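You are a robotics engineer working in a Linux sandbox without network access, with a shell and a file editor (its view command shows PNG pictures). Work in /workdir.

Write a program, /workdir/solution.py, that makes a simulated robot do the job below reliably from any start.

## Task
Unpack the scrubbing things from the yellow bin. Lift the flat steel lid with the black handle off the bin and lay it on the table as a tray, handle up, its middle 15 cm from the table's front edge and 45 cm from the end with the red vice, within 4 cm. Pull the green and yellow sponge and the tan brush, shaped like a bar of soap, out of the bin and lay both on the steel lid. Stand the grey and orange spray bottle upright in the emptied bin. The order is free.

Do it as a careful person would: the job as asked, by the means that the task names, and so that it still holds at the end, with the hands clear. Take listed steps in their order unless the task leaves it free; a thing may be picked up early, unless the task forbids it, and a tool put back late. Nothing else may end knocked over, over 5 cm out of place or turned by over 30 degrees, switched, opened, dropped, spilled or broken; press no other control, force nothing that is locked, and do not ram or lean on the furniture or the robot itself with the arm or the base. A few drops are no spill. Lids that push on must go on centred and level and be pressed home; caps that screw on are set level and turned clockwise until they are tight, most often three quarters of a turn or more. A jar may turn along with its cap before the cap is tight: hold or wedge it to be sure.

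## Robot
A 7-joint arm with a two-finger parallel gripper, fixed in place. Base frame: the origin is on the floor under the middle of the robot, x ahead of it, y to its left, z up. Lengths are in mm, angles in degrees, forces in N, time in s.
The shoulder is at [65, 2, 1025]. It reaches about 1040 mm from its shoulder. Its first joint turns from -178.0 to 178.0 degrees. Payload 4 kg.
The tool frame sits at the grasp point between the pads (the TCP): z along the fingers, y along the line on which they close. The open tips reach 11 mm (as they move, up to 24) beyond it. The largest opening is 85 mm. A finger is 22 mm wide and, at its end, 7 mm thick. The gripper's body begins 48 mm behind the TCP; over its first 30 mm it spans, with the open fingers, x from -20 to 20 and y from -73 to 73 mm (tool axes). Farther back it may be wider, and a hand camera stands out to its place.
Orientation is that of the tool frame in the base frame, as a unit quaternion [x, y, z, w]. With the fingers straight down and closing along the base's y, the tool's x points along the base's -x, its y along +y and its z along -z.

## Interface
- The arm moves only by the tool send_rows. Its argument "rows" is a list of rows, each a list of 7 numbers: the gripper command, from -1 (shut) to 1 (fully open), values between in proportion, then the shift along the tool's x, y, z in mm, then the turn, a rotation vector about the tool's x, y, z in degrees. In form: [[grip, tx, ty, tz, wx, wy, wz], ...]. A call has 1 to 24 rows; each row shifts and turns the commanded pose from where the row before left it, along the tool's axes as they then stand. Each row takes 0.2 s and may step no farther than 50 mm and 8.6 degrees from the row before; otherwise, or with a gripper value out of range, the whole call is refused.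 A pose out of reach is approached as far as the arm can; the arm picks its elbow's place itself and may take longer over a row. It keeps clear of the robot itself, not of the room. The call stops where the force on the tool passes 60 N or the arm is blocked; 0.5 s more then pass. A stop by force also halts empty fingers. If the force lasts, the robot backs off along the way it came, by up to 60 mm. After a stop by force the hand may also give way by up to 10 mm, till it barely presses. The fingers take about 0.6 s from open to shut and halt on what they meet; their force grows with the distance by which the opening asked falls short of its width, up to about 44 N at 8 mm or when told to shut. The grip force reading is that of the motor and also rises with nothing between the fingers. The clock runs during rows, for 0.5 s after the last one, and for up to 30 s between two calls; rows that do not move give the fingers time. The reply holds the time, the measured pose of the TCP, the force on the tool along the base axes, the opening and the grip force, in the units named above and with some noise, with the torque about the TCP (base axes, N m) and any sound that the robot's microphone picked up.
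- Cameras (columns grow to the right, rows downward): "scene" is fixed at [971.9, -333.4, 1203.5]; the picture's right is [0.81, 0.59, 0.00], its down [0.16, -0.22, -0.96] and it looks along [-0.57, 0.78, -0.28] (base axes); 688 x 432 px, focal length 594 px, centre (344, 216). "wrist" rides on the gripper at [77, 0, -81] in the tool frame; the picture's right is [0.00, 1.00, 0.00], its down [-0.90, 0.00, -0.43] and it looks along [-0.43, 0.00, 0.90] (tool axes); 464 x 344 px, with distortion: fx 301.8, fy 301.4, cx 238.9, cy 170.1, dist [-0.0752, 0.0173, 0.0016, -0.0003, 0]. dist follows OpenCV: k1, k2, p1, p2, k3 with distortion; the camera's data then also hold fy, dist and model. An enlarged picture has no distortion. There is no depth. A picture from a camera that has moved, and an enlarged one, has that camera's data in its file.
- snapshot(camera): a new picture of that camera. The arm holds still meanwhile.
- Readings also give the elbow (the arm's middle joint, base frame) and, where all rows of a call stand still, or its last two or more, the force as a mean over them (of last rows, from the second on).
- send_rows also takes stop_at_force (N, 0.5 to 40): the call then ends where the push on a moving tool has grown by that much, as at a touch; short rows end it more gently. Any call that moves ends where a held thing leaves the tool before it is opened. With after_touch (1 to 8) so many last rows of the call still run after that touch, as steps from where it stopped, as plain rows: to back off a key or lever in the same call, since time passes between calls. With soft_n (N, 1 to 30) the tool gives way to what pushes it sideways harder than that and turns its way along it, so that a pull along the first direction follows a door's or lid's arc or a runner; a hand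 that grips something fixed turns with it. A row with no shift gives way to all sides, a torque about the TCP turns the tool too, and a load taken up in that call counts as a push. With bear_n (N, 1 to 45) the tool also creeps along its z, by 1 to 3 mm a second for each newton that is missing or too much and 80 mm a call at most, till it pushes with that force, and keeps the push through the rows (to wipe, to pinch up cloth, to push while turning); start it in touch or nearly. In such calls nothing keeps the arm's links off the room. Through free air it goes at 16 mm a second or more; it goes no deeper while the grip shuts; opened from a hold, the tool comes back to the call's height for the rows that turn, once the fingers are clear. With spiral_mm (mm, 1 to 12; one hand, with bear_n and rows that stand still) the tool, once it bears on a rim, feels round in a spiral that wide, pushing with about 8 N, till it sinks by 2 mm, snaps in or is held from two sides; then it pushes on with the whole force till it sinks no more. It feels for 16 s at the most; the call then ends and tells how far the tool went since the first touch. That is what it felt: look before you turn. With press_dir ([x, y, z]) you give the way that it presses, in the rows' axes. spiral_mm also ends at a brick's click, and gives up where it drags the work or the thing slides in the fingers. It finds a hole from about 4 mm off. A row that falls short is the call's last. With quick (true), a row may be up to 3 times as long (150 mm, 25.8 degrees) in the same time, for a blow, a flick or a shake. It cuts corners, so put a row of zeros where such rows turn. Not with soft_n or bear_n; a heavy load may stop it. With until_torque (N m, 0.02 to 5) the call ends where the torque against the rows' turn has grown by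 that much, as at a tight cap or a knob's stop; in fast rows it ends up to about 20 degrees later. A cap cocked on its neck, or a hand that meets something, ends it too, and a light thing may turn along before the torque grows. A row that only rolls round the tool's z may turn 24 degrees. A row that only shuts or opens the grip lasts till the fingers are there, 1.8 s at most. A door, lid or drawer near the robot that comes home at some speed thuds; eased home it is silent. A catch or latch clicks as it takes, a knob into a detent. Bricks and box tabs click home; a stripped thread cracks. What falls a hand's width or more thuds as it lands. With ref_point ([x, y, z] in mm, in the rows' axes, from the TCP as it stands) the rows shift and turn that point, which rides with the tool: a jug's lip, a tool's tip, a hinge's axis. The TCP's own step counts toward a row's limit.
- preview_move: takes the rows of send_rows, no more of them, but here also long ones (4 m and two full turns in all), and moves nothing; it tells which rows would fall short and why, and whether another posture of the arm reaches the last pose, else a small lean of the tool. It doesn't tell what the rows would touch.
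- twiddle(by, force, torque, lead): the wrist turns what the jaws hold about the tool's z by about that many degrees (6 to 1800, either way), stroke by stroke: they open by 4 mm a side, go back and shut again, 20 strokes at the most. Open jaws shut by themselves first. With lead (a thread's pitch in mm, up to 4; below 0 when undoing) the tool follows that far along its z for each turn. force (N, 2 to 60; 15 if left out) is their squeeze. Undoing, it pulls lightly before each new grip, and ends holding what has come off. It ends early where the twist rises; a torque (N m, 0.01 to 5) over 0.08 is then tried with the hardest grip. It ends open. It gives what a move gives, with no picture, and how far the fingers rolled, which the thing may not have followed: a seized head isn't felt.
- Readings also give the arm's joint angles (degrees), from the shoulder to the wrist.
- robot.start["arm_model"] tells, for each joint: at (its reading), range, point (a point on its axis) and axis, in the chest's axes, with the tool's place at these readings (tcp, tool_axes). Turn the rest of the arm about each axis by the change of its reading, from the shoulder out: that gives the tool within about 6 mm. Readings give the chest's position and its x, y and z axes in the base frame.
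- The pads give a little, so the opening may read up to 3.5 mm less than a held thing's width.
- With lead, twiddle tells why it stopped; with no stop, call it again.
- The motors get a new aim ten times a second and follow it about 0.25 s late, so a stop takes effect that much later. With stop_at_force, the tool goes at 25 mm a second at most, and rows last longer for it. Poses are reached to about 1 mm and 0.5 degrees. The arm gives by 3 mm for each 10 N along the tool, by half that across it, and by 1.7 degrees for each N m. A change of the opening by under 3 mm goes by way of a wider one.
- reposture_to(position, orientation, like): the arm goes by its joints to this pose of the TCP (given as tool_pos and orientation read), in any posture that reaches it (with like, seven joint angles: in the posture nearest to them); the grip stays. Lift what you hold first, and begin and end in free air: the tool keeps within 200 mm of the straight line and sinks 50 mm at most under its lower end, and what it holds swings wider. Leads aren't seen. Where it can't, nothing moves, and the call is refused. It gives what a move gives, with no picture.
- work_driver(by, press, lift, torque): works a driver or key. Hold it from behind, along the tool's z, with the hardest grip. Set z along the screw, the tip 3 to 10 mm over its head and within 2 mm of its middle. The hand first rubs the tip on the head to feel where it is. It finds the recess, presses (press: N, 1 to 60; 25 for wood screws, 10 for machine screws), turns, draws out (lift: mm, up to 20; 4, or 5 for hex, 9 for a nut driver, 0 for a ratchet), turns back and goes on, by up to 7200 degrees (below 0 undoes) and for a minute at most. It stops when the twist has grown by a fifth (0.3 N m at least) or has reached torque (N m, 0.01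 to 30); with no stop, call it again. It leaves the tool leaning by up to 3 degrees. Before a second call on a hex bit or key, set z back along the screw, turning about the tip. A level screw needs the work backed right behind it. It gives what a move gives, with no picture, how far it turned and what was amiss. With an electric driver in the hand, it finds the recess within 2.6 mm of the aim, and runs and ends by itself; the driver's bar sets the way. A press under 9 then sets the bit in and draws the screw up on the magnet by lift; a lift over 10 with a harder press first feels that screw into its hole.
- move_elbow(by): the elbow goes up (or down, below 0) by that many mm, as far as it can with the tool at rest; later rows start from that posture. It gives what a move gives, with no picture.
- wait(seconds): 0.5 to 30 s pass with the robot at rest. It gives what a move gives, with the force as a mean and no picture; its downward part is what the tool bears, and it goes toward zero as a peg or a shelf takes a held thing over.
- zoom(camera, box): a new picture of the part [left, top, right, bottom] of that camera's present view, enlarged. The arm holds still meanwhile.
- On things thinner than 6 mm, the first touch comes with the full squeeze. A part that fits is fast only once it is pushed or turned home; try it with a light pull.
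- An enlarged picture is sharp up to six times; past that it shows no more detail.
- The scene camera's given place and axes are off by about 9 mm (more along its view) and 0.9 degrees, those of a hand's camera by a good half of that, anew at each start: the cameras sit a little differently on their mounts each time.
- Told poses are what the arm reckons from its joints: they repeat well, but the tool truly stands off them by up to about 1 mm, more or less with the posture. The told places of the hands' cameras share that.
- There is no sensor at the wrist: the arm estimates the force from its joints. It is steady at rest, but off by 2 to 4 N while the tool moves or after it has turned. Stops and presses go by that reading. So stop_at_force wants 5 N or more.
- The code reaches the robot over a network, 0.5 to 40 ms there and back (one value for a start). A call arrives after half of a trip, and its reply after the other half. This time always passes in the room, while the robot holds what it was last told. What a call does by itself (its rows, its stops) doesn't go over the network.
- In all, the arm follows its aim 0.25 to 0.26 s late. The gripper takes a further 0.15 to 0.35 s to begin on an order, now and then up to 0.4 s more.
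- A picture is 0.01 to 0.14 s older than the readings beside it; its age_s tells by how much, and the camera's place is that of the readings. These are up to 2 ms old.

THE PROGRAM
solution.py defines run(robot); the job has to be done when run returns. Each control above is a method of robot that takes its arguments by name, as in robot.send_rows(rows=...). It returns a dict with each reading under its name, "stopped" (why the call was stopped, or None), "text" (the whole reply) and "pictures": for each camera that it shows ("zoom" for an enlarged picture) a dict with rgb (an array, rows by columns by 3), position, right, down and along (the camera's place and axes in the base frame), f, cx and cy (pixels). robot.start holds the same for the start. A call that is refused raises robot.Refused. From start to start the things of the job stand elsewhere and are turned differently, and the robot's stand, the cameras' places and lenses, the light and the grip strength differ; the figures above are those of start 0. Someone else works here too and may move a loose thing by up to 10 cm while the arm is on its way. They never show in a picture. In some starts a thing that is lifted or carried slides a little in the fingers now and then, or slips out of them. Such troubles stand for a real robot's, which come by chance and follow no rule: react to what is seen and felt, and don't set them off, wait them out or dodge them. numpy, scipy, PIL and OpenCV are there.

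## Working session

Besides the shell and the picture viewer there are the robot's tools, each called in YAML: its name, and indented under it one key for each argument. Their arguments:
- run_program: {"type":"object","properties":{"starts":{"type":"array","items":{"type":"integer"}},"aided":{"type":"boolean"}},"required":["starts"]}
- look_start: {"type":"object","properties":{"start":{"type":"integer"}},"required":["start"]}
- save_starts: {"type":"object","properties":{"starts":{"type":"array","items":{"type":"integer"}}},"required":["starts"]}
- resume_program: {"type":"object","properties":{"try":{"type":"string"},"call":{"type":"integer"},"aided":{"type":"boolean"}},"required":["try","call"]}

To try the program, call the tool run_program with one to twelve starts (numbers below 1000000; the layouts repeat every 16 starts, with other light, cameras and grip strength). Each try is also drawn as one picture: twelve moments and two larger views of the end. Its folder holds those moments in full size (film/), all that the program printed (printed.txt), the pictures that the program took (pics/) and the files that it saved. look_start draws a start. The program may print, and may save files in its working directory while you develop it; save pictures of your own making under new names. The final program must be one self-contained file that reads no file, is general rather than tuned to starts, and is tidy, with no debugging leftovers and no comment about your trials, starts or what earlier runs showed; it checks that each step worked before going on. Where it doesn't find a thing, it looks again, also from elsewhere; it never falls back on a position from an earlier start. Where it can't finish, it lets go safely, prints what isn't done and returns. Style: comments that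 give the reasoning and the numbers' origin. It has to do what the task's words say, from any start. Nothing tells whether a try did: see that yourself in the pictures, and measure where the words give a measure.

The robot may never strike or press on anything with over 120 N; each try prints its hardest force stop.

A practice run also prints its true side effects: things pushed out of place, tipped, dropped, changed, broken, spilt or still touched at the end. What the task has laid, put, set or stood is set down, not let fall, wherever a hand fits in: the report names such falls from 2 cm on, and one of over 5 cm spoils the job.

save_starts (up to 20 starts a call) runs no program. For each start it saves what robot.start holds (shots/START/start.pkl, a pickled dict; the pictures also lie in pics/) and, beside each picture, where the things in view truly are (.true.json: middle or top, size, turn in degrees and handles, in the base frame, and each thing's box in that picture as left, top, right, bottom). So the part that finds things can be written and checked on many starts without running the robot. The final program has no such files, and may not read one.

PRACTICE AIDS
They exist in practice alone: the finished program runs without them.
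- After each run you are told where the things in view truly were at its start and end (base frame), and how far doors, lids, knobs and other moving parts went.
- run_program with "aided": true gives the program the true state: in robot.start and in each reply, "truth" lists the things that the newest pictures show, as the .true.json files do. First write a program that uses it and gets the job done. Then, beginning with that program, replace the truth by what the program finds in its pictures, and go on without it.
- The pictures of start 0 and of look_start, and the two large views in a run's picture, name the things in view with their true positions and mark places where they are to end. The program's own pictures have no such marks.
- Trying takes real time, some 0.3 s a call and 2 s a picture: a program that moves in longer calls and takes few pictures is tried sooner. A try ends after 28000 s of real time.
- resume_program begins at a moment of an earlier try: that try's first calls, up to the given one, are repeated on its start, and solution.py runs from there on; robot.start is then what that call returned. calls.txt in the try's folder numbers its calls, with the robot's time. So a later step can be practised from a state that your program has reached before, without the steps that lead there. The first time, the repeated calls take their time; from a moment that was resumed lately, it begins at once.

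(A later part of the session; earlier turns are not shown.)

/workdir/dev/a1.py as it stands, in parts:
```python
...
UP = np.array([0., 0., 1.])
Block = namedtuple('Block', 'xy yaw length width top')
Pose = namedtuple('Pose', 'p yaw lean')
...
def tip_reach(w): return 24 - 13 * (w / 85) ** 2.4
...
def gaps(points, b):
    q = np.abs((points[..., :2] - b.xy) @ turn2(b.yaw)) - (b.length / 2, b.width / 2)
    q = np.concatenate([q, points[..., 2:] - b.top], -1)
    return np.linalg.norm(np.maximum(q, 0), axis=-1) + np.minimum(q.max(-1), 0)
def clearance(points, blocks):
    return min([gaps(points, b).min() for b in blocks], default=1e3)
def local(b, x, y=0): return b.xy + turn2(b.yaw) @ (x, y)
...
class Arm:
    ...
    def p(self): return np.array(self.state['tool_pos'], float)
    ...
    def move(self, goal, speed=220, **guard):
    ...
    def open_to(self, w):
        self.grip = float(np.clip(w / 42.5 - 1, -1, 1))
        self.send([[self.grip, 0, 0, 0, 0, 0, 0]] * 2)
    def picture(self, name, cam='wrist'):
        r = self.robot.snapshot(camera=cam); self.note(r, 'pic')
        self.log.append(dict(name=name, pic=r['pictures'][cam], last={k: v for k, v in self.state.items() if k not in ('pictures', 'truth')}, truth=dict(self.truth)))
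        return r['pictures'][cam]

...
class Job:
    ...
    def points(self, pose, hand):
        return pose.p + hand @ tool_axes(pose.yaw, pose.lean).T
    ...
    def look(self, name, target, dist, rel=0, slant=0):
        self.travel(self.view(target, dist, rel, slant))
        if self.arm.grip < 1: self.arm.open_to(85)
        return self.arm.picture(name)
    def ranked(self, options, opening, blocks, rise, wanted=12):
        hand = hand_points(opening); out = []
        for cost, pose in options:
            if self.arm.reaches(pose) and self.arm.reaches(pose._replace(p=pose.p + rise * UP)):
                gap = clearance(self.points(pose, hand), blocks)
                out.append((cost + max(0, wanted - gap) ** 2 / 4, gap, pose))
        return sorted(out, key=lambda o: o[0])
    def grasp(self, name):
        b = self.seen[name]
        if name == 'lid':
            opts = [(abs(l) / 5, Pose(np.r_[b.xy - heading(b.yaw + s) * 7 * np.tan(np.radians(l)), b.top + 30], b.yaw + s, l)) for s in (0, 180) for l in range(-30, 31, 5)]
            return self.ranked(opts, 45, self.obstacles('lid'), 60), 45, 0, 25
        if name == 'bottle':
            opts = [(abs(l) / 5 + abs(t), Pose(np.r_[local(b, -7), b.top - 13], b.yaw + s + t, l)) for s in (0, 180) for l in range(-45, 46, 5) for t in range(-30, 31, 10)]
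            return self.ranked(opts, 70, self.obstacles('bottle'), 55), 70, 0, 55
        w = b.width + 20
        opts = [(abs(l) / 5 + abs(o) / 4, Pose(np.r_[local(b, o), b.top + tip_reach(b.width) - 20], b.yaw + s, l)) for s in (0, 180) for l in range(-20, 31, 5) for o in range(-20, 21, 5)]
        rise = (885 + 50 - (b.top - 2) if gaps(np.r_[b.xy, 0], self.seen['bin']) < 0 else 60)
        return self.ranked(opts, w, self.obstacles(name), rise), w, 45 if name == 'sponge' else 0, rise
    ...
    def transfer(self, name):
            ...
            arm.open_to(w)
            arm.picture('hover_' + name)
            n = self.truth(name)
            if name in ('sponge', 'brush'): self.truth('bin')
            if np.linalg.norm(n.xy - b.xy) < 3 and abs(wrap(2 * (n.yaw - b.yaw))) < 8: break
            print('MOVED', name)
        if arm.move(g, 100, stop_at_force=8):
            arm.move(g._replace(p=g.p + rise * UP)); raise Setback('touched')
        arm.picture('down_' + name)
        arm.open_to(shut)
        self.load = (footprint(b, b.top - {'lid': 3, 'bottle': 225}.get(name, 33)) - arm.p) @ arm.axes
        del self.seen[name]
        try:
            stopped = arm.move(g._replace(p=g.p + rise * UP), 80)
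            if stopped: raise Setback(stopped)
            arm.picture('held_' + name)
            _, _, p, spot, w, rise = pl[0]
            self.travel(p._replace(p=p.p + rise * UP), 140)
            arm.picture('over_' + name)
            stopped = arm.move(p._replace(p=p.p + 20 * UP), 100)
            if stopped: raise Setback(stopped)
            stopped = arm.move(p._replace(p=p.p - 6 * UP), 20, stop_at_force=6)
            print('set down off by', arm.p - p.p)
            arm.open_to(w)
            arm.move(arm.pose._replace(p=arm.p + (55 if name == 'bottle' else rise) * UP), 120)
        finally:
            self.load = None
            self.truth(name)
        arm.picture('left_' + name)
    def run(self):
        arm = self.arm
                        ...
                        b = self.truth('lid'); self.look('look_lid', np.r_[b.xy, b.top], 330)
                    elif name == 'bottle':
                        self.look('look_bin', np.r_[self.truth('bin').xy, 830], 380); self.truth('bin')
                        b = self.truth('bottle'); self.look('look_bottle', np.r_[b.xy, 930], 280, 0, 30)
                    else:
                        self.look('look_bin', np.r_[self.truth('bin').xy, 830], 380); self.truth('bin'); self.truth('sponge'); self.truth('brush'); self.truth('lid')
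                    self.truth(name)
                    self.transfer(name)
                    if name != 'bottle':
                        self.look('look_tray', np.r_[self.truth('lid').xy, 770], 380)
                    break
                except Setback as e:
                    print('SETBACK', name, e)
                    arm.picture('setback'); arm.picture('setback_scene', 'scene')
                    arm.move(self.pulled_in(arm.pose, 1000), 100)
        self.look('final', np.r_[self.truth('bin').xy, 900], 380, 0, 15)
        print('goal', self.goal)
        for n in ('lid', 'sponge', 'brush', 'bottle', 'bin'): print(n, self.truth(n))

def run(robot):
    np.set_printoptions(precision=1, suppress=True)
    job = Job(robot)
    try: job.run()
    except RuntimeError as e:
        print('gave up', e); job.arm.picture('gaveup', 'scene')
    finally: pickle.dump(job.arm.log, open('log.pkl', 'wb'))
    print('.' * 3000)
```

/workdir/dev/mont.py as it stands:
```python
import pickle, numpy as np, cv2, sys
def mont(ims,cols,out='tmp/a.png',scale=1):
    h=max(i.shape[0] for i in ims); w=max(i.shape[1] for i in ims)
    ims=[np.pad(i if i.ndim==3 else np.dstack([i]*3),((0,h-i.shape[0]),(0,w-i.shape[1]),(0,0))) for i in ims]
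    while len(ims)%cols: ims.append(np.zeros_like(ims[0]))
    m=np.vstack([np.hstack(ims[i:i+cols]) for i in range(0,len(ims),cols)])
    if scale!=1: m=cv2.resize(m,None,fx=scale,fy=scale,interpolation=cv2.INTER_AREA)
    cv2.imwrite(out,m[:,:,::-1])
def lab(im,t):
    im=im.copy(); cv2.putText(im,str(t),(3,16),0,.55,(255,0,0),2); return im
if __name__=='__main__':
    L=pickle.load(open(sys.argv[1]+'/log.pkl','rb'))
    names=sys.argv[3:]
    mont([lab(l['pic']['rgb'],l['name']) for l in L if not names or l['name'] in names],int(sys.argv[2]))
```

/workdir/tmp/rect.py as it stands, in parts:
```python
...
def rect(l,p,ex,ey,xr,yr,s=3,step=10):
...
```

```bash
cd /workdir; grep -v '^\.\.\.' runs/007_start0/printed.txt | sed 's/ \[[-0-9., ]*\] *$//' | cut -c1-230 | tail -n +9 | grep -v "0\.[01]$" | head -90
```

```text
lid grasp 0.0 44.1 Pose(p=array([469., 413., 918.]), yaw=-56.0, lean=0) place (1.6666666666666667, np.float64(161.39139058825847), Pose(p=array([229.5, 689.5, 793. ]), yaw=-45.0, lean=0), Block(xy=array([229.5, 689.5]), yaw=-45, l
  #19 t=35.7 [469.1, 413.2, 972.7] F [4.9, 0.1, -1.5] w 45.2 0.0 [41.2, 40.9, -8.5, 60.7, 5.7, 78.7, -104.8]  ['mean force']
  #23 t=39.9 [468.6, 411.8, 918.2] F [-1.2, -0.2, -0.6] w 7.6 44.1 [41.2, 43.0, -7.9, 67.1, 5.8, 70.4, -105.0]  ['mean force']
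  #24 t=41.4 [469.1, 413.5, 943.3] F [0.6, 0.6, -3.2] w 7.6 44.2
      truth bath lid [469.0, 413.0, 901.0] -> [470.0, 414.0, 926.0] -56.0 0
  #26 t=45.2 [222.5, 660.0, 943.5] F [0.8, 0.1, -2.7] w 7.6 43.7
      truth bath lid [470.0, 414.0, 926.0] -> [223.0, 661.0, 926.0] -45.0 0
  #27 t=47.1 [229.4, 690.3, 843.3] F [0.9, 1.3, -1.9] w 7.6 44.0
      truth bath lid [223.0, 661.0, 926.0] -> [230.0, 691.0, 826.0] -45.0 0
  #29 t=48.6 [229.9, 689.6, 812.8] F [1.0, 0.6, -2.9] w 7.6 43.6
      truth bath lid [230.0, 691.0, 826.0] -> [230.0, 690.0, 795.0] -45.0 0
  #30 t=50.8 [230.0, 690.1, 793.5] F [-0.2, 0.4, -0.9] w 7.6 43.4 [74.7, 72.4, -7.2, 27.0, 7.1, 80.8, -123.1] stopped in row 7: the force on the tool changed by as much as was asked; the commanded pose now lies on the row's line, 
      truth bath lid [230.0, 690.0, 795.0] -> [230.0, 691.0, 776.0] -45.0 0
set down off by
  #31 t=52.4 [229.5, 688.8, 793.4] F [0.0, -0.1, -0.1] w 45.6 0.0 [74.6, 72.0, -7.3, 28.0, 7.1, 80.1, -123.1]  ['mean force']
  #35 t=59.9 [218.6, 642.8, 1049.4] F [-1.0, 1.1, 1.4] w 85.3 0.0 [63.3, 39.6, -28.6, 55.8, 20.8, 70.4, -10.9]  ['mean force']
brush grasp 16.1 4.0 Pose(p=array([447. , 446. , 800.3]), yaw=124.0, lean=0) place (np.float64(0.8207003487471295), np.float64(10.328499923392275), Pose(p=array([152.2, 697.1, 799.3]), yaw=135.0, lean=0), Block(xy=array([152.2, 69
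  #40 t=68.9 [446.9, 445.6, 938.4] F [-3.8, 0.0, 0.7] w 56.4 0.0 [34.1, 47.1, -33.2, 61.7, 24.1, 77.4, 60.5]  ['mean force']
  #44 t=76.5 [446.2, 444.8, 801.2] F [2.1, -0.5, 1.5] w 36.0 43.6 [34.9, 55.5, -29.3, 71.5, 28.0, 60.3, 56.2]  ['mean force']
  #45 t=79.4 [447.1, 446.6, 939.4] F [1.1, 0.6, 0.5] w 36.0 43.5
      truth parts brush [447.0, 446.0, 781.0] -> [448.0, 448.0, 919.0] -56.0 1
  #47 t=83.6 [149.1, 677.7, 938.6] F [0.0, -0.9, 1.0] w 36.0 43.7
      truth parts brush [448.0, 448.0, 919.0] -> [149.0, 679.0, 918.0] -45.0 0
  #48 t=85.5 [152.6, 696.3, 849.4] F [0.8, -0.5, 2.4] w 36.0 43.2
      truth parts brush [149.0, 679.0, 918.0] -> [153.0, 697.0, 829.0] -45.0 1
  #50 t=87.0 [152.1, 697.8, 818.7] F [1.2, -0.8, 0.5] w 36.0 43.3
      truth parts brush [153.0, 697.0, 829.0] -> [152.0, 699.0, 798.0] -45.0 0
  #51 t=89.0 [152.4, 697.5, 803.5] F [-0.6, -0.6, 1.3] w 36.0 43.5 [76.2, 71.8, -28.7, 30.8, 27.6, 80.8, 44.0] stopped in row 7: the force on the tool changed by as much as was asked; the commanded pose now lies on the row's line,
      truth parts brush [152.0, 699.0, 798.0] -> [153.0, 698.0, 783.0] -45.0 0
set down off by
  #52 t=90.3 [152.4, 697.5, 803.5] F [-0.3, 0.2, 1.1] w 52.4 0.1 [76.2, 71.7, -28.7, 30.8, 27.6, 80.8, 44.0]  ['mean force']
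  #56 t=96.4 [219.1, 643.9, 1049.6] F [1.4, 2.4, -2.3] w 85.3 0.0 [66.0, 39.1, -22.6, 54.9, 16.5, 70.6, -8.5]  ['mean force']
sponge grasp 53.7 -2.7 Pose(p=array([503. , 363. , 794.4]), yaw=np.float64(34.045937356601655), lean=0) place (np.float64(8.871711807148984), np.float64(8.999999999999996), Pose(p=array([276. , 608.7, 793.4]), yaw=np.float64(405.0
  #61 t=104.3 [503.6, 363.0, 935.5] F [2.2, 0.8, -1.9] w 80.4 0.2 [34.1, 41.4, -10.0, 67.2, 7.0, 72.0, -9.9]  ['mean force']
  #65 t=111.8 [502.8, 363.4, 797.8] F [0.1, -0.5, 4.5] w 47.2 6.8 [33.7, 50.4, -10.2, 77.0, 9.5, 53.2, -11.9]  ['mean force']
  #66 t=114.7 [502.4, 363.4, 932.7] F [0.7, -0.2, -0.7] w 46.8 5.4
      truth sponge [503.0, 363.0, 780.0] -> [502.0, 363.0, 910.0] None None
  #68 t=116.3 [501.9, 363.1, 962.6] F [-0.5, 0.8, -0.7] w 46.8 4.7
      truth sponge [502.0, 363.0, 910.0] -> [502.0, 363.0, 940.0] None None
  #69 t=120.0 [274.9, 608.7, 963.8] F [-0.1, 1.2, -0.1] w 46.8 5.5
      truth sponge [502.0, 363.0, 940.0] -> [275.0, 609.0, 941.0] None None
  #70 t=122.1 [275.8, 608.2, 842.8] F [0.9, -0.8, -0.4] w 46.8 5.4
      truth sponge [275.0, 609.0, 941.0] -> [276.0, 609.0, 820.0] None None
  #72 t=123.6 [276.1, 608.7, 813.7] F [-1.1, -0.7, -0.3] w 46.8 4.9
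      truth sponge [276.0, 609.0, 820.0] -> [276.0, 609.0, 791.0] None None
  #73 t=125.4 [276.5, 610.0, 802.0] F [1.0, 0.6, 2.2] w 46.8 6.3 [66.1, 59.8, -11.0, 54.8, 10.7, 66.3, -31.4] stopped in row 6: the force on the tool changed by as much as was asked; the commanded pose now lies on the row's line, 
      truth sponge [276.0, 609.0, 791.0] -> [276.0, 610.0, 782.0] None None
set down off by
  #74 t=126.7 [276.3, 608.5, 800.8] F [0.5, 2.0, 0.1] w 76.0 0.1 [66.1, 59.7, -11.0, 55.3, 10.7, 66.0, -31.4]  ['mean force']
      truth sponge [276.0, 610.0, 782.0] -> [276.0, 608.0, 782.0] None None
  #78 t=132.0 [218.5, 642.5, 1049.0] F [1.1, 2.3, 1.2] w 84.8 0.0 [66.9, 38.3, -19.9, 56.0, 14.3, 69.4, -7.3]  ['mean force']
bottle grasp 4.0 197.2 Pose(p=array([772.3, 209. , 972. ]), yaw=343.0, lean=20) place (1.275, np.float64(94.04509139557636), Pose(p=array([472.2, 396.1, 976. ]), yaw=34.0, lean=20), Block(xy=array([478., 400.]), yaw=34.0, length=9
  #85 t=141.4 [772.9, 209.1, 1027.8] F [2.4, 2.8, -2.2] w 70.0 0.0 [24.8, 55.4, 17.5, 24.9, -3.3, 83.9, -34.1]  ['mean force']
  #89 t=145.7 [771.8, 209.0, 972.4] F [-0.5, -1.3, 0.3] w 23.9 43.6 [26.4, 54.2, 17.3, 38.0, -2.7, 72.2, -34.7]  ['mean force']
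  #90 t=147.6 [773.0, 208.9, 1026.1] F [-0.6, -1.7, -4.9] w 23.9 43.9
      truth degreaser spray [779.0, 207.0, 872.0] -> [780.0, 207.0, 926.0] 163.0 0
  #92 t=149.8 [715.6, 193.1, 1127.3] F [-0.2, -1.4, -4.7] w 23.9 43.4
      truth degreaser spray [780.0, 207.0, 926.0] -> [722.0, 191.0, 1027.0] 163.0 1
  #93 t=153.3 [471.6, 396.5, 1125.2] F [0.3, -1.3, -2.6] w 23.9 44.0
      truth degreaser spray [722.0, 191.0, 1027.0] -> [478.0, 400.0, 1025.0] -147.0 0
  #95 t=155.8 [472.3, 395.4, 995.3] F [-0.2, 0.0, -2.5] w 23.9 43.5
      truth degreaser spray [478.0, 400.0, 1025.0] -> [478.0, 400.0, 896.0] -146.0 0
  #96 t=158.0 [472.5, 397.2, 976.4] F [-0.4, -0.3, -3.0] w 23.9 44.0 [48.8, 26.1, 4.0, 89.3, 3.3, 45.2, -13.7] stopped in row 7: the force on the tool changed by as much as was asked; the commanded pose now lies on the row's line,
      truth degreaser spray [478.0, 400.0, 896.0] -> [479.0, 401.0, 876.0] -147.0 0
set down off by
  #97 t=159.5 [472.2, 396.7, 976.6] F [-0.2, 0.4, -1.2] w 70.0 0.1 [48.9, 25.9, 4.1, 89.8, 3.4, 44.6, -13.7]  ['mean force']
  #101 t=164.4 [392.3, 318.2, 1157.1] F [0.4, 0.1, 0.0] w 85.3 0.1 [44.8, -2.9, 1.3, 98.1, -0.2, 51.9, 0.3]  ['mean force']
goal
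lid Block(xy=array([230., 690.]), yaw=-45.0, length=262, width=168, top=763.0)
sponge Block(xy=array([276., 608.]), yaw=np.float64(-135.4511385467873), length=90, width=60, top=798.0)
brush Block(xy=array([153., 698.]), yaw=-45.0, length=95, width=36, top=800.0)
bottle Block(xy=array([479., 400.]), yaw=33.0, length=99, width=52, top=989.0)
bin Block(xy=array([478., 400.]), yaw=-56.0, length=235, width=150, top=885)
```

View /workdir/runs/007_start0/film.png

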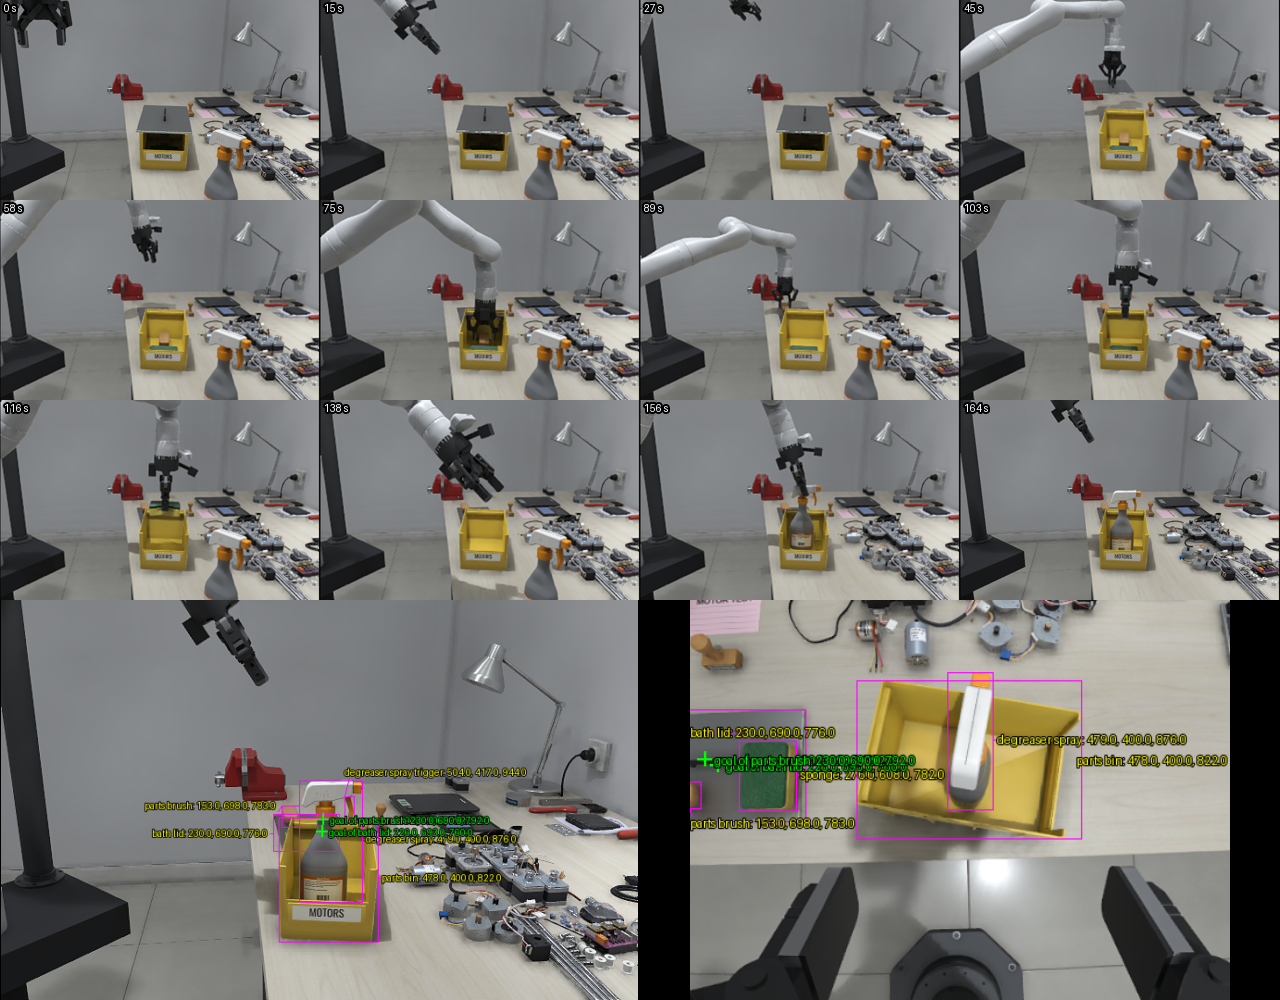

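```bash
cd /workdir; cat > tmp/r2.py <<'EOF'
import sys; sys.path.insert(0,'tmp')
from rect import *
L=pickle.load(open('runs/004_start0/log.pkl','rb'))
d={l['name']:l for l in L}
t=np.radians(-56); ex=np.array([np.cos(t),np.sin(t),0]); ey=np.cross([0,0,1],ex); ez=np.array([0,0,1.])
c=np.array([478,400,0.])
mont([rect(d['binz2'],c+ex*117.5+ez*760,ey,ez,(-100,100),(-20,150)),rect(d['binz'],c+ez*830,ex,ey,(-130,130),(-85,85),2.6),
 rect(d['bin'],c+ez*885,ex,ey,(-130,130),(-85,85),2.6),rect(d['bin2'],c+ez*885,ex,ey,(-130,130),(-85,85),2.6)],2)
EOF
python3 tmp/r2.py; python3 - <<'EOF'
import sys; sys.path.insert(0,'/workdir/dev')
from mont import *
L=pickle.load(open('/workdir/runs/007_start0/log.pkl','rb'))
print([l['name'] for l in L])
mont([lab(l['pic']['rgb'],l['name']) for l in L if l['name'].split('_')[0] not in ('over','left')][:25],5,'/workdir/tmp/b.png',0.62)
EOF
```

```text
['cal0', 'cal1', 'cal2', 'cal3', 'bottle0', 'edge0', 'end0', 'look_lid', 'hover_lid', 'down_lid', 'held_lid', 'over_lid', 'left_lid', 'look_tray', 'look_bin', 'hover_brush', 'down_brush', 'held_brush', 'over_brush', 'left_brush', 'look_tray', 'look_bin', 'hover_sponge', 'down_sponge', 'held_sponge', 'over_sponge', 'left_sponge', 'look_tray', 'look_bin', 'look_bottle', 'hover_bottle', 'down_bottle', 'held_bottle', 'over_bottle', 'left_bottle', 'final']
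```

View /workdir/tmp/a.png

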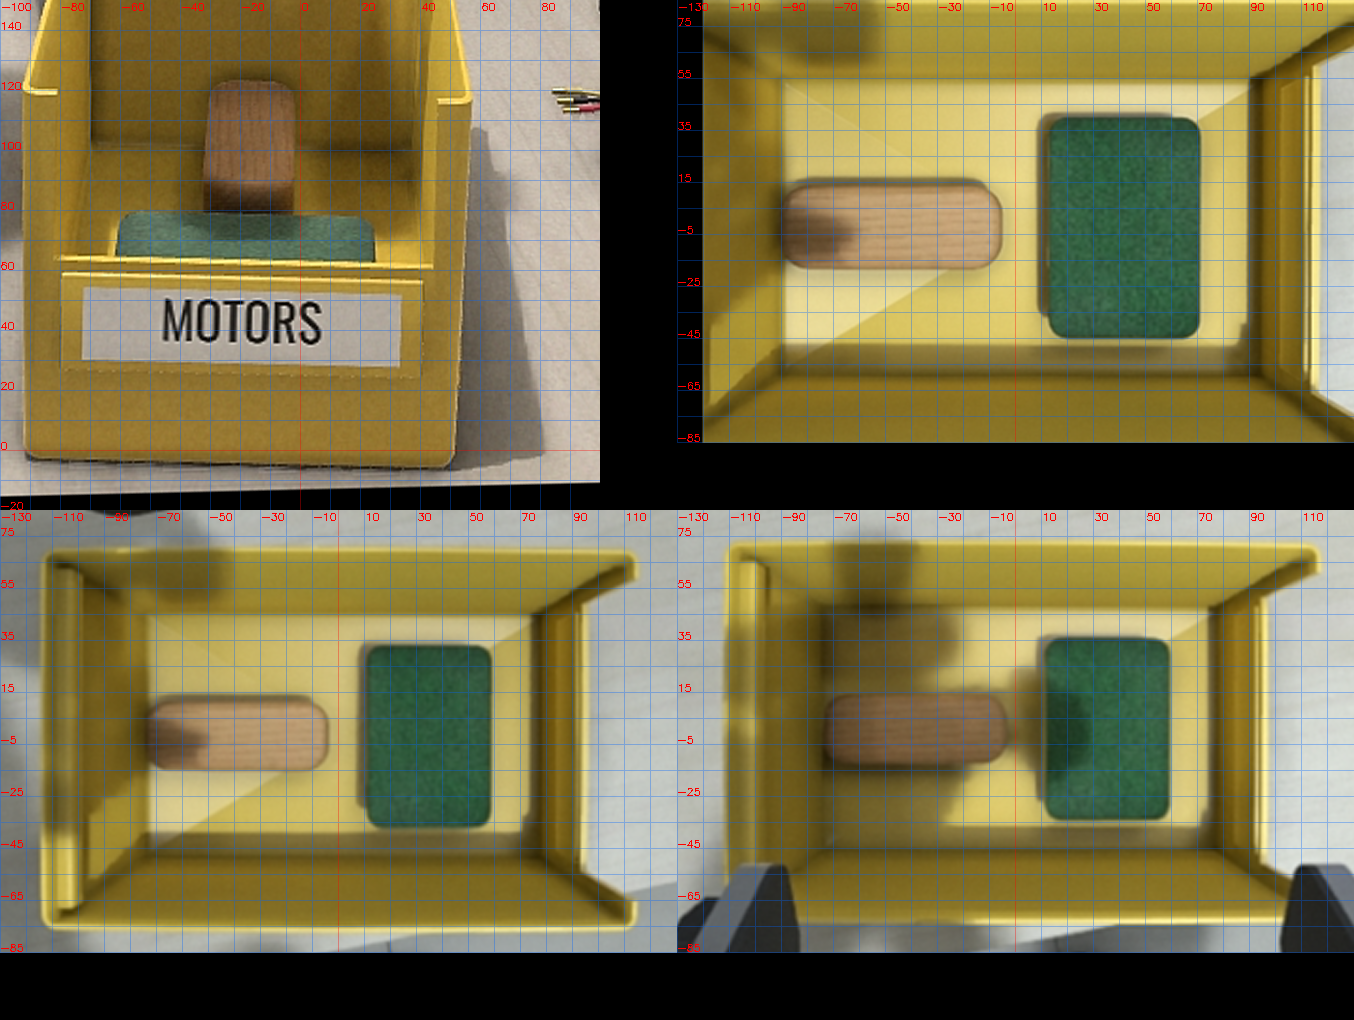

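View /workdir/tmp/b.png

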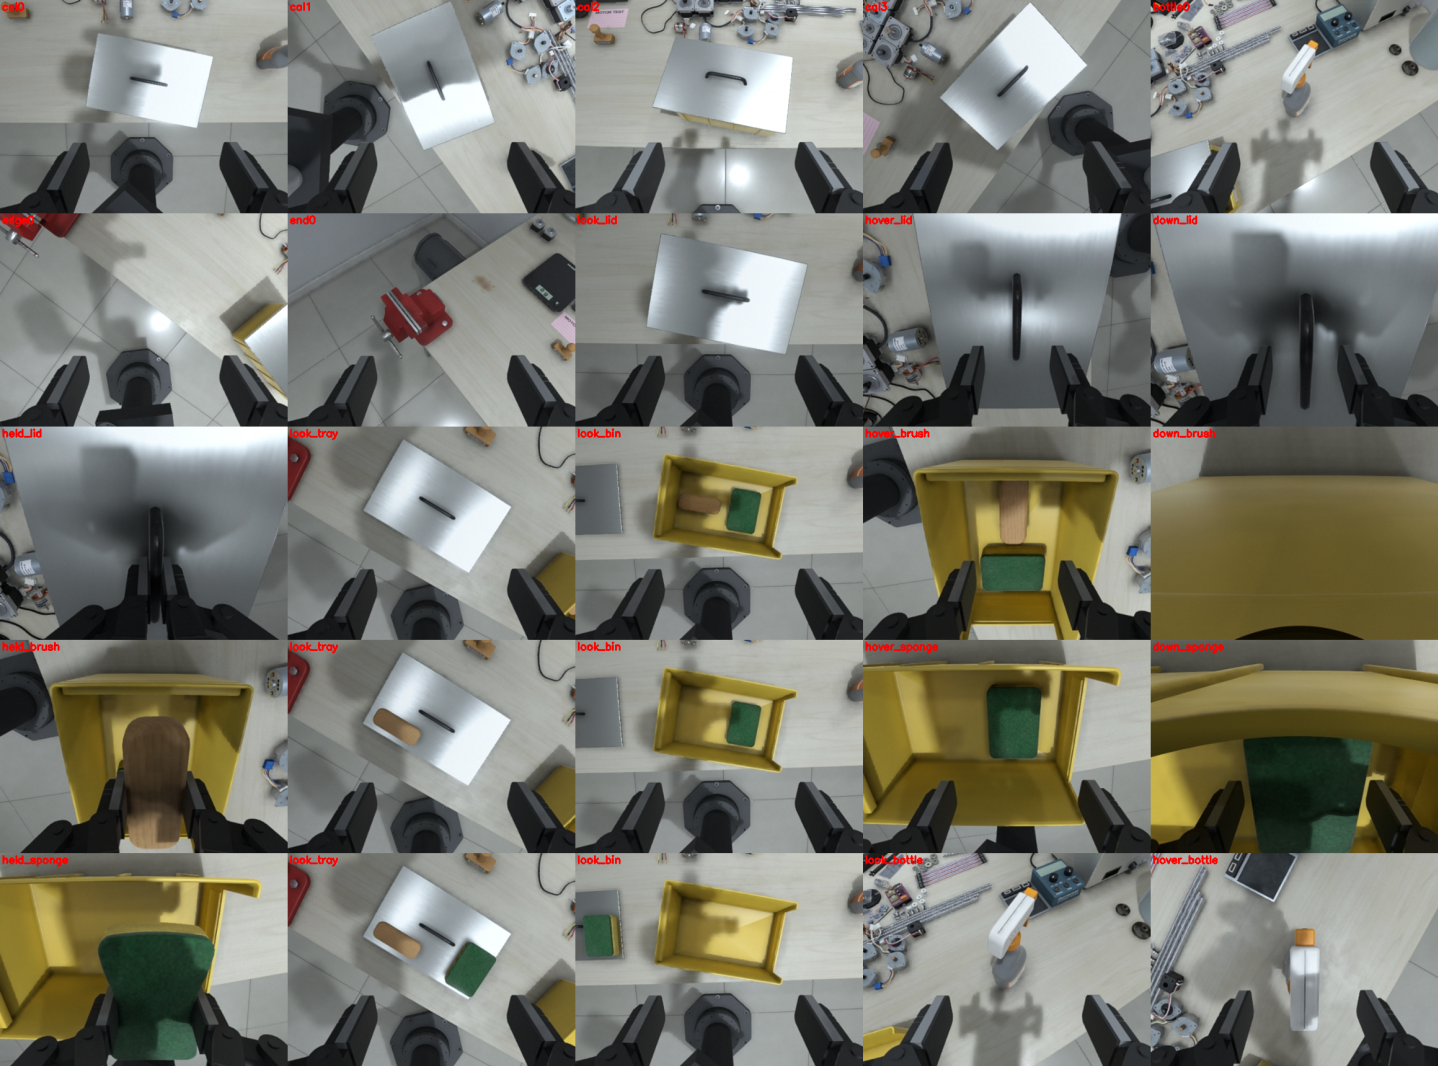

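```bash
cd /workdir; python3 - <<'EOF'
s=open('dev/a1.py').read()
s=s.replace("""    return [Block(local(b, 0, s * 73.5), b.yaw, 235, 3, b.top) for s in (-1, 1)] + \\
           [Block(local(b, 116, s * 68), b.yaw, 3, 14, b.top) for s in (-1, 1)] + \\
           [Block(local(b, -110), b.yaw, 15, 150, b.top), Block(local(b, 115), b.yaw, 6, 150, b.top - 50)]""","""    return [Block(local(b, 0, s * 73), b.yaw, 235, 4, b.top) for s in (-1, 1)] + \\
           [Block(local(b, 114, s * 68), b.yaw, 5, 14, b.top) for s in (-1, 1)] + \\
           [Block(local(b, -109), b.yaw, 17, 150, b.top), Block(local(b, 114), b.yaw, 7, 150, b.top - 56)]""")
s=s.replace("""                gap = clearance(self.points(pose, hand), blocks)
                out.append((cost + max(0, wanted - gap) ** 2 / 4, gap, pose))""","""                pts = self.points(pose, hand)
                gap = np.array([gaps(pts, b).min() for b in blocks])
                out.append((cost + (np.maximum(0, wanted - gap) ** 2).sum() / 4, gap.min(), pose))""")
s=s.replace("""        w = b.width + 20
        opts = [(abs(l) / 5 + abs(o) / 4, Pose(np.r_[local(b, o), b.top + tip_reach(b.width) - 20], b.yaw + s, l)) for s in (0, 180) for l in range(-20, 31, 5) for o in range(-20, 21, 5)]""","""        w = b.width + (10 if name == 'sponge' else 14)
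        opts = [(abs(l) / 5 + abs(o) / 4 + (20 - d) * 1.5, Pose(np.r_[local(b, o), b.top + tip_reach(b.width) - d], b.yaw + s, l)) for s in (0, 180) for l in range(-20, 31, 5) for o in range(-20, 21, 5) for d in (14, 17, 20)]""")
s=s.replace("        arm.picture('down_' + name)\n","").replace("            arm.picture('over_' + name)\n","").replace("        arm.picture('left_' + name)\n","")
s=s.replace("""                    if name != 'bottle':
                        self.look('look_tray'""","""                    if name in ('lid', 'sponge'):
                        self.look('look_tray'""")
s=s.replace("    print('.' * 3000)\n","")
s=s.replace("""            stopped = arm.move(p._replace(p=p.p - 6 * UP), 20, stop_at_force=6)
""","""            stopped = arm.move(p._replace(p=p.p - 6 * UP), 20, stop_at_force=6)
            if arm.state['gripper_width'] < w0 - 1.5 and name != 'sponge': print('WIDTH CHANGED')
""").replace("        arm.open_to(shut)\n","        arm.open_to(shut); w0 = arm.state['gripper_width']\n")
# keep the reply's printed tail short: all goes to a file
s=s.replace("def run(robot):\n","def run(robot):\n    import sys; sys.stdout = open('out.txt', 'w', buffering=1)\n")
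open('dev/a1.py','w').write(s)
EOF
cp dev/a1.py solution.py
```

```text
(no output)
```

run_program:
  starts: [1,2,3,4,5,6]
  aided: true

```text
start 1: the program ran to its end; ended at 175 s after 109 calls; force stops 0; side effects: none; picture: runs/008_start1/film.png
truly, at the start (base frame, mm): bath lid middle [318.0, 466.0, 901.0], turned -137.0 degrees; table front strip top [445.0, 304.0, 760.0], turned -45.0 degrees; degreaser spray middle [562.0, 306.0, 872.0], turned 11.0 degrees; degreaser spray trigger middle [532.0, 300.0, 940.0], turned to -0.0 degrees (shut 0.0, open 20.0); parts bin middle [307.0, 456.0, 822.0], turned -47.0 degrees; hollow-ended pulley middle [593.0, 451.0, 790.0], turned to 0.0 degrees (shut 0.0, open 360.0); brushed motor middle [498.0, 525.0, 779.0], turned 136.0 degrees; five-way motor plug middle [585.0, 421.0, 764.0], turned 32.0 degrees; motor lead middle [609.0, 405.0, 766.0]; ferrite-lead round stepper motor middle [594.0, 452.0, 770.0], turned -46.0 degrees; pinion middle [652.0, 399.0, 790.0], turned to -0.0 degrees (shut 0.0, open 360.0)
truly, at the end (base frame, mm): bath lid middle [155.0, 622.0, 776.0], turned 135.0 degrees; table front strip top [445.0, 304.0, 760.0], turned -45.0 degrees; sponge middle [79.0, 676.0, 782.0]; parts brush middle [328.0, 518.0, 781.0], turned -137.0 degrees; degreaser spray middle [562.0, 306.0, 872.0], turned 11.0 degrees; motor bin top [308.0, 457.0, 764.0], turned -47.0 degrees; degreaser spray trigger middle [532.0, 300.0, 940.0], turned to -0.0 degrees (shut 0.0, open 20.0); parts bin middle [308.0, 457.0, 822.0], turned -47.0 degrees
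truly, parts that move: degreaser spray trigger turns from 0 (shut) to 20 (open) degrees: -0 at the start, -0 to -0 on the way, -0 at the end; hollow-ended pulley turns from 0 (shut) to 360 (open) degrees: 0 at the start, 0 to 0 on the way, 0 at the end; pinion turns from 0 (shut) to 360 (open) degrees: -0 at the start, -0 to -0 on the way, -0 at the end; brass gear turns from 0 (shut) to 360 (open) degrees: 0 at the start, 0 to 0 on the way, 0 at the end; large flanged pulley turns from 0 (shut) to 360 (open) degrees: 0 at the start, 0 to 0 on the way, 0 at the end; motor bell turns from 0 (shut) to 360 (open) degrees: 0.1 at the start, 0.1 to 0.1 on the way, 0.1 at the end; vice jaw slides from 0 (shut) to 80 (open) mm: 0 at the start, 0 to 0 on the way, 0 at the end; pinion turns from 0 (shut) to 360 (open) degrees: -0 at the start, -0 to -0 on the way, -0 at the end

start 2: the program ran to its end; ended at 185 s after 103 calls; force stops 0; side effects: none; picture: runs/008_start2/film.png
truly, at the start (base frame, mm): bath lid middle [459.0, 362.0, 901.0], turned -139.0 degrees; sponge middle [414.0, 322.0, 780.0]; degreaser spray middle [596.0, 273.0, 872.0], turned -175.0 degrees; degreaser spray trigger middle [627.0, 276.0, 940.0], turned to -0.0 degrees (shut 0.0, open 20.0)
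truly, at the end (base frame, mm): bath lid middle [191.0, 658.0, 776.0], turned -45.0 degrees; sponge middle [112.0, 707.0, 782.0]; parts brush middle [268.0, 608.0, 783.0], turned -135.0 degrees; degreaser spray middle [446.0, 349.0, 876.0], turned -139.0 degrees; degreaser spray trigger middle [469.0, 369.0, 944.0], turned to -0.0 degrees (shut 0.0, open 20.0); parts bin middle [447.0, 352.0, 822.0], turned -49.0 degrees
truly, parts that move: degreaser spray trigger turns from 0 (shut) to 20 (open) degrees: -0 at the start, -0 to -0 on the way, -0 at the end; hollow-ended pulley turns from 0 (shut) to 360 (open) degrees: 0 at the start, 0 to 0 on the way, 0 at the end; pinion turns from 0 (shut) to 360 (open) degrees: -0 at the start, -0 to -0 on the way, -0 at the end; vice jaw slides from 0 (shut) to 80 (open) mm: 0 at the start, 0 to 0 on the way, 0 at the end; motor bell turns from 0 (shut) to 360 (open) degrees: 0.1 at the start, 0.1 to 0.1 on the way, 0.1 at the end; pinion turns from 0 (shut) to 360 (open) degrees: -0 at the start, -0 to -0 on the way, -0 at the end; pinion turns from 0 (shut) to 360 (open) degrees: -0 at the start, -0 to -0 on the way, -0 at the end; pinion turns from 0 (shut) to 360 (open) degrees: -0 at the start, -0 to -0 on the way, -0 at the end

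start 3: the program ran to its end; ended at 166 s after 89 calls; force stops 0; side effects: none; picture: runs/008_start3/film.png
truly, at the start (base frame, mm): bath lid middle [535.0, 384.0, 901.0], turned 137.0 degrees; table front strip top [516.0, 304.0, 760.0], turned -45.0 degrees; sponge middle [491.0, 424.0, 780.0]; parts brush middle [564.0, 356.0, 781.0], turned 137.0 degrees; degreaser spray middle [751.0, 57.0, 872.0], turned -135.0 degrees
truly, at the end (base frame, mm): bath lid middle [227.0, 622.0, 776.0], turned -45.0 degrees; table front strip top [516.0, 304.0, 760.0], turned -45.0 degrees; sponge middle [178.0, 701.0, 782.0]; parts brush middle [234.0, 544.0, 783.0], turned 135.0 degrees; degreaser spray middle [525.0, 395.0, 876.0], turned -133.0 degrees; motor bin top [524.0, 394.0, 764.0], turned -133.0 degrees; degreaser spray trigger middle [546.0, 417.0, 944.0], turned to -0.0 degrees (shut 0.0, open 20.0); parts bin middle [524.0, 394.0, 822.0], turned -133.0 degrees
truly, parts that move: hollow-ended pulley turns from 0 (shut) to 360 (open) degrees: 0 at the start, 0 to 0 on the way, 0 at the end; pinion turns from 0 (shut) to 360 (open) degrees: -0 at the start, -0 to -0 on the way, -0 at the end; degreaser spray trigger turns from 0 (shut) to 20 (open) degrees: -0 at the start, -0 to -0 on the way, -0 at the end; brass gear turns from 0 (shut) to 360 (open) degrees: 0 at the start, 0 to 0 on the way, 0 at the end; pinion turns from 0 (shut) to 360 (open) degrees: -0 at the start, -0 to -0 on the way, -0 at the end; pinion turns from 0 (shut) to 360 (open) degrees: -0 at the start, -0 to -0 on the way, -0 at the end; large flanged pulley turns from 0 (shut) to 360 (open) degrees: 0 at the start, 0 to 0 on the way, 0 at the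 end; vice jaw slides from 0 (shut) to 80 (open) mm: 0 at the start, 0 to 0 on the way, 0 at the end

start 4: the program ran to its end; ended at 157 s after 88 calls; force stops 0; side effects: none; picture: runs/008_start4/film.png
truly, at the start (base frame, mm): bath lid middle [512.0, 428.0, 901.0], turned -124.0 degrees; table front strip top [551.0, 340.0, 760.0], turned -45.0 degrees; sponge middle [479.0, 378.0, 780.0]; parts brush middle [535.0, 461.0, 781.0], turned -124.0 degrees; degreaser spray middle [711.0, 265.0, 872.0], turned -146.0 degrees
truly, at the end (base frame, mm): bath lid middle [261.0, 657.0, 776.0], turned -45.0 degrees; table front strip top [551.0, 340.0, 760.0], turned -45.0 degrees; sponge middle [201.0, 723.0, 782.0]; parts brush middle [339.0, 608.0, 783.0], turned -135.0 degrees; degreaser spray middle [503.0, 414.0, 876.0], turned -124.0 degrees; degreaser spray trigger middle [520.0, 440.0, 944.0], turned to -0.0 degrees (shut 0.0, open 20.0); parts bin middle [504.0, 415.0, 822.0], turned -34.0 degrees
truly, parts that move: degreaser spray trigger turns from 0 (shut) to 20 (open) degrees: -0 at the start, -0 to -0 on the way, -0 at the end; hollow-ended pulley turns from 0 (shut) to 360 (open) degrees: 0 at the start, 0 to 0 on the way, 0 at the end; vice jaw slides from 0 (shut) to 80 (open) mm: 0 at the start, 0 to 0 on the way, 0 at the end; vice screw bar turns from 0 (shut) to 200 (open) degrees: 0 at the start, 0 to 0 on the way, 0 at the end; pinion turns from 0 (shut) to 360 (open) degrees: -0 at the start, -0 to -0 on the way, -0 at the end; motor bell turns from 0 (shut) to 360 (open) degrees: 0.1 at the start, 0.1 to 0.1 on the way, 0.1 at the end; pinion turns from 0 (shut) to 360 (open) degrees: -0 at the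 start, -0 to -0 on the way, -0 at the end; pinion turns from 0 (shut) to 360 (open) degrees: -0 at the start, -0 to -0 on the way, -0 at the end

start 5: the program ran to its end; ended at 160 s after 87 calls; force stops 0; side effects: none; picture: runs/008_start5/film.png
truly, at the start (base frame, mm): bath lid middle [486.0, 358.0, 901.0], turned -41.0 degrees; sponge middle [531.0, 318.0, 780.0]; parts brush middle [456.0, 384.0, 781.0], turned -41.0 degrees; degreaser spray middle [799.0, 93.0, 872.0], turned 172.0 degrees
truly, at the end (base frame, mm): bath lid middle [261.0, 658.0, 776.0], turned -45.0 degrees; table front strip top [551.0, 340.0, 760.0], turned -45.0 degrees; sponge middle [339.0, 609.0, 782.0]; parts brush middle [183.0, 666.0, 783.0], turned -45.0 degrees; degreaser spray middle [499.0, 346.0, 876.0], turned 139.0 degrees; degreaser spray trigger middle [522.0, 326.0, 944.0], turned to -0.0 degrees (shut 0.0, open 20.0); parts bin middle [498.0, 348.0, 822.0], turned 49.0 degrees
truly, parts that move: degreaser spray trigger turns from 0 (shut) to 20 (open) degrees: -0 at the start, -0 to -0 on the way, -0 at the end; vice jaw slides from 0 (shut) to 80 (open) mm: 0 at the start, 0 to 0 on the way, 0 at the end; vice screw bar turns from 0 (shut) to 200 (open) degrees: 0 at the start, 0 to 0 on the way, 0 at the end; pinion turns from 0 (shut) to 360 (open) degrees: -0 at the start, -0 to -0 on the way, -0 at the end; motor bell turns from 0 (shut) to 360 (open) degrees: 0.1 at the start, 0.1 to 0.1 on the way, 0.1 at the end; pinion turns from 0 (shut) to 360 (open) degrees: -0 at the start, -0 to -0 on the way, -0 at the end; pinion turns from 0 (shut) to 360 (open) degrees: -0 at the start, -0 to -0 on the way, -0 at the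 end; large flanged pulley turns from 0 (shut) to 360 (open) degrees: 0 at the start, 0 to 0 on the way, 0 at the end

start 6: the program ran to its end; ended at 175 s after 89 calls; force stops 0; side effects: none; picture: runs/008_start6/film.png
truly, at the start (base frame, mm): bath lid middle [334.0, 475.0, 901.0], turned -126.0 degrees; table front strip top [481.0, 340.0, 760.0], turned -45.0 degrees; sponge middle [299.0, 426.0, 780.0]; degreaser spray middle [805.0, 131.0, 872.0], turned -162.0 degrees; parts bin middle [325.0, 463.0, 822.0], turned -36.0 degrees
truly, at the end (base frame, mm): bath lid middle [183.0, 666.0, 776.0], turned -45.0 degrees; table front strip top [481.0, 340.0, 760.0], turned -45.0 degrees; sponge middle [225.0, 582.0, 782.0]; parts brush middle [105.0, 716.0, 783.0], turned -135.0 degrees; degreaser spray middle [326.0, 463.0, 876.0], turned -126.0 degrees; degreaser spray trigger middle [344.0, 488.0, 944.0], turned to -0.0 degrees (shut 0.0, open 20.0); parts bin middle [325.0, 463.0, 822.0], turned -36.0 degrees
truly, parts that move: degreaser spray trigger turns from 0 (shut) to 20 (open) degrees: -0 at the start, -0 to -0 on the way, -0 at the end; vice jaw slides from 0 (shut) to 80 (open) mm: 0 at the start, 0 to 0 on the way, 0 at the end; motor bell turns from 0 (shut) to 360 (open) degrees: 0.1 at the start, 0.1 to 0.1 on the way, 0.1 at the end; large flanged pulley turns from 0 (shut) to 360 (open) degrees: 0 at the start, 0 to 0 on the way, 0 at the end; hollow-ended pulley turns from 0 (shut) to 360 (open) degrees: 0 at the start, 0 to 0 on the way, 0 at the end; brass gear turns from 0 (shut) to 360 (open) degrees: 0 at the start, 0 to 0 on the way, 0 at the end; motor shaft turns from 0 (shut) to 360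 (open) degrees: -0 at the start, -0 to -0 on the way, -0 at the end; tester speed dial turns from 0 (shut) to 120 (open) degrees: 0 at the start, 0 to 0 on the way, 0 at the end
```

```bash
cd /workdir; for d in runs/0{08,09,10,11,12,13}_*; do echo == $d; grep -E "grasp|SETBACK|MOVED|NO CLEAR|WIDTH|TILT|gave|set down|stopped" $d/out.txt | grep -v "as much as was asked" | cut -c1-130; done
```

```text
== runs/008_start1
lid grasp 0.0 43.0 Pose(p=array([318., 466., 918.]), yaw=43.0, lean=0) place (np.float64(0.795031576611102), np.float64(52.0765179
set down off by [ 0.2 -0.1  0.7]
brush grasp 42.2 2.8 Pose(p=array([351.7, 497.4, 800.3]), yaw=43.0, lean=0) place (np.float64(0.022222222222222223), np.float64(13
SETBACK brush touched
brush grasp 48.9 -1.8 Pose(p=array([331.7, 520.4, 800.3]), yaw=43.0, lean=0) place (np.float64(0.022222222222222223), np.float64(1
SETBACK brush touched
brush grasp 48.9 -1.8 Pose(p=array([331.7, 520.4, 800.3]), yaw=43.0, lean=0) place (np.float64(0.022222222222222223), np.float64(1
SETBACK brush touched
sponge grasp 48.9 -0.3 Pose(p=array([285.3, 416.1, 797.4]), yaw=np.float64(-46.81830296445183), lean=10) place (np.float64(7.47979
set down off by [-0.4  1.4  4.5]
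SETBACK bottle no plan
SETBACK bottle no plan
SETBACK bottle no plan
== runs/008_start2
lid grasp 0.0 40.5 Pose(p=array([459., 362., 918.]), yaw=41.0, lean=0) place (np.float64(0.0), np.float64(267.0986521734521), Pose
set down off by [0.2 0.2 0.3]
brush grasp 42.4 2.6 Pose(p=array([492.8, 391.3, 800.3]), yaw=41.0, lean=0) place (np.float64(0.044444444444444446), np.float64(13
set down off by [-0.   0.2  3.2]
sponge grasp 47.9 -0.3 Pose(p=array([427.1, 306.9, 794.4]), yaw=np.float64(-49.05355423183141), lean=0) place (np.float64(7.454960
set down off by [0.6 0.3 5.1]
bottle grasp 0.0 80.6 Pose(p=array([589. , 272.4, 972. ]), yaw=5.0, lean=0) place (np.float64(0.9), np.float64(80.55864564968381),
  #79 t=152.4 [589.3, 272.2, 1027.6] F [1.0, 0.5, -1.6] w 0.0 30.2 [28.0, 41.9, 2.6, 48.2, -2.0, 90.0, -21.0] stopped in row 7: th
SETBACK bottle stopped in row 7: the held thing left the tool; the commanded pose is now the measured one
bottle grasp 0.0 80.8 Pose(p=array([592. , 274.4, 972. ]), yaw=5.0, lean=0) place (np.float64(0.9), np.float64(80.55864564968381),
set down off by [ 0.2 -0.3 26.7]
== runs/008_start3
lid grasp 0.0 43.2 Pose(p=array([535., 384., 918.]), yaw=137.0, lean=0) place (np.float64(0.0), np.float64(158.7845404790297), Pos
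set down off by [ 0.9  0.2 -0.4]
brush grasp 42.6 2.5 Pose(p=array([567.7, 352.6, 800.3]), yaw=317.0, lean=0) place (np.float64(0.022222222222222223), np.float64(1
set down off by [-0.2  0.   3.4]
sponge grasp 48.8 -0.4 Pose(p=array([504.6, 438.7, 794.4]), yaw=np.float64(47.254574965935035), lean=10) place (np.float64(6.52505
set down off by [-0.2  1.4  5.8]
bottle grasp 2.0 241.5 Pose(p=array([746.1,  52.1, 972. ]), yaw=45.0, lean=10) place (np.float64(0.05), np.float64(92.343759401025
set down off by [0.9 0.8 0.1]
== runs/008_start4
lid grasp 0.0 43.2 Pose(p=array([512., 428., 918.]), yaw=56.0, lean=0) place (np.float64(0.0), np.float64(203.29711431974027), Pos
set down off by [0.3 0.6 0.2]
brush grasp 42.3 3.0 Pose(p=array([537.8, 465.1, 800.3]), yaw=56.0, lean=0) place (np.float64(0.12222222222222222), np.float64(13.
set down off by [0.3 0.8 3. ]
sponge grasp 49.0 -0.5 Pose(p=array([495.6, 366.8, 794.4]), yaw=np.float64(325.95406264339834), lean=10) place (np.float64(9.42125
set down off by [0.6 1.6 5.4]
bottle grasp 2.0 152.6 Pose(p=array([705.2, 261.1, 972. ]), yaw=34.0, lean=10) place (np.float64(0.55), np.float64(79.003404096816
set down off by [-0.1  0.3  1. ]
== runs/008_start5
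lid grasp 0.0 43.2 Pose(p=array([486., 358., 918.]), yaw=-41.0, lean=0) place (np.float64(0.0), np.float64(165.19354377919947), Po
set down off by [-0.3  0.4 -0.3]
brush grasp 42.4 2.6 Pose(p=array([452.2, 387.3, 800.3]), yaw=139.0, lean=0) place (np.float64(0.044444444444444446), np.float64(1
set down off by [-0.2  1.   3.3]
sponge grasp 49.2 -0.3 Pose(p=array([540.9, 329.2, 797.4]), yaw=np.float64(48.57633437499737), lean=10) place (np.float64(6.539737
set down off by [0.5 1.  4.2]
bottle grasp 4.0 239.7 Pose(p=array([792.1,  94. , 972. ]), yaw=352.0, lean=20) place (np.float64(0.825), np.float64(77.9465505747
set down off by [ 0.9 -0.4 11.7]
== runs/008_start6
lid grasp 0.0 42.9 Pose(p=array([334., 475., 918.]), yaw=54.0, lean=0) place (np.float64(3.3333333333333335), np.float64(99.776917
set down off by [ 0.1  0.5 -0.5]
brush grasp 42.5 3.0 Pose(p=array([357. , 507. , 800.3]), yaw=54.0, lean=10) place (np.float64(0.33844084209252967), np.float64(11
set down off by [-0.4  0.2  4. ]
sponge grasp 51.4 -0.8 Pose(p=array([315.2, 414.2, 797.4]), yaw=np.float64(324.01932243138174), lean=0) place (np.float64(19.44627
set down off by [0.2 1.3 5.3]
bottle grasp 4.0 448.3 Pose(p=array([798.3, 128.8, 972. ]), yaw=18.0, lean=20) place (np.float64(0.9), np.float64(77.9465505747483
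set down off by [-0.3  0.3 -0.3]
== runs/009_*
== runs/010_*
== runs/011_*
== runs/012_*
== runs/013_*grep: runs/009_*/out.txt: No such file or directory
grep: runs/010_*/out.txt: No such file or directory
grep: runs/011_*/out.txt: No such file or directory
grep: runs/012_*/out.txt: No such file or directory
grep: runs/013_*/out.txt: No such file or directory
```

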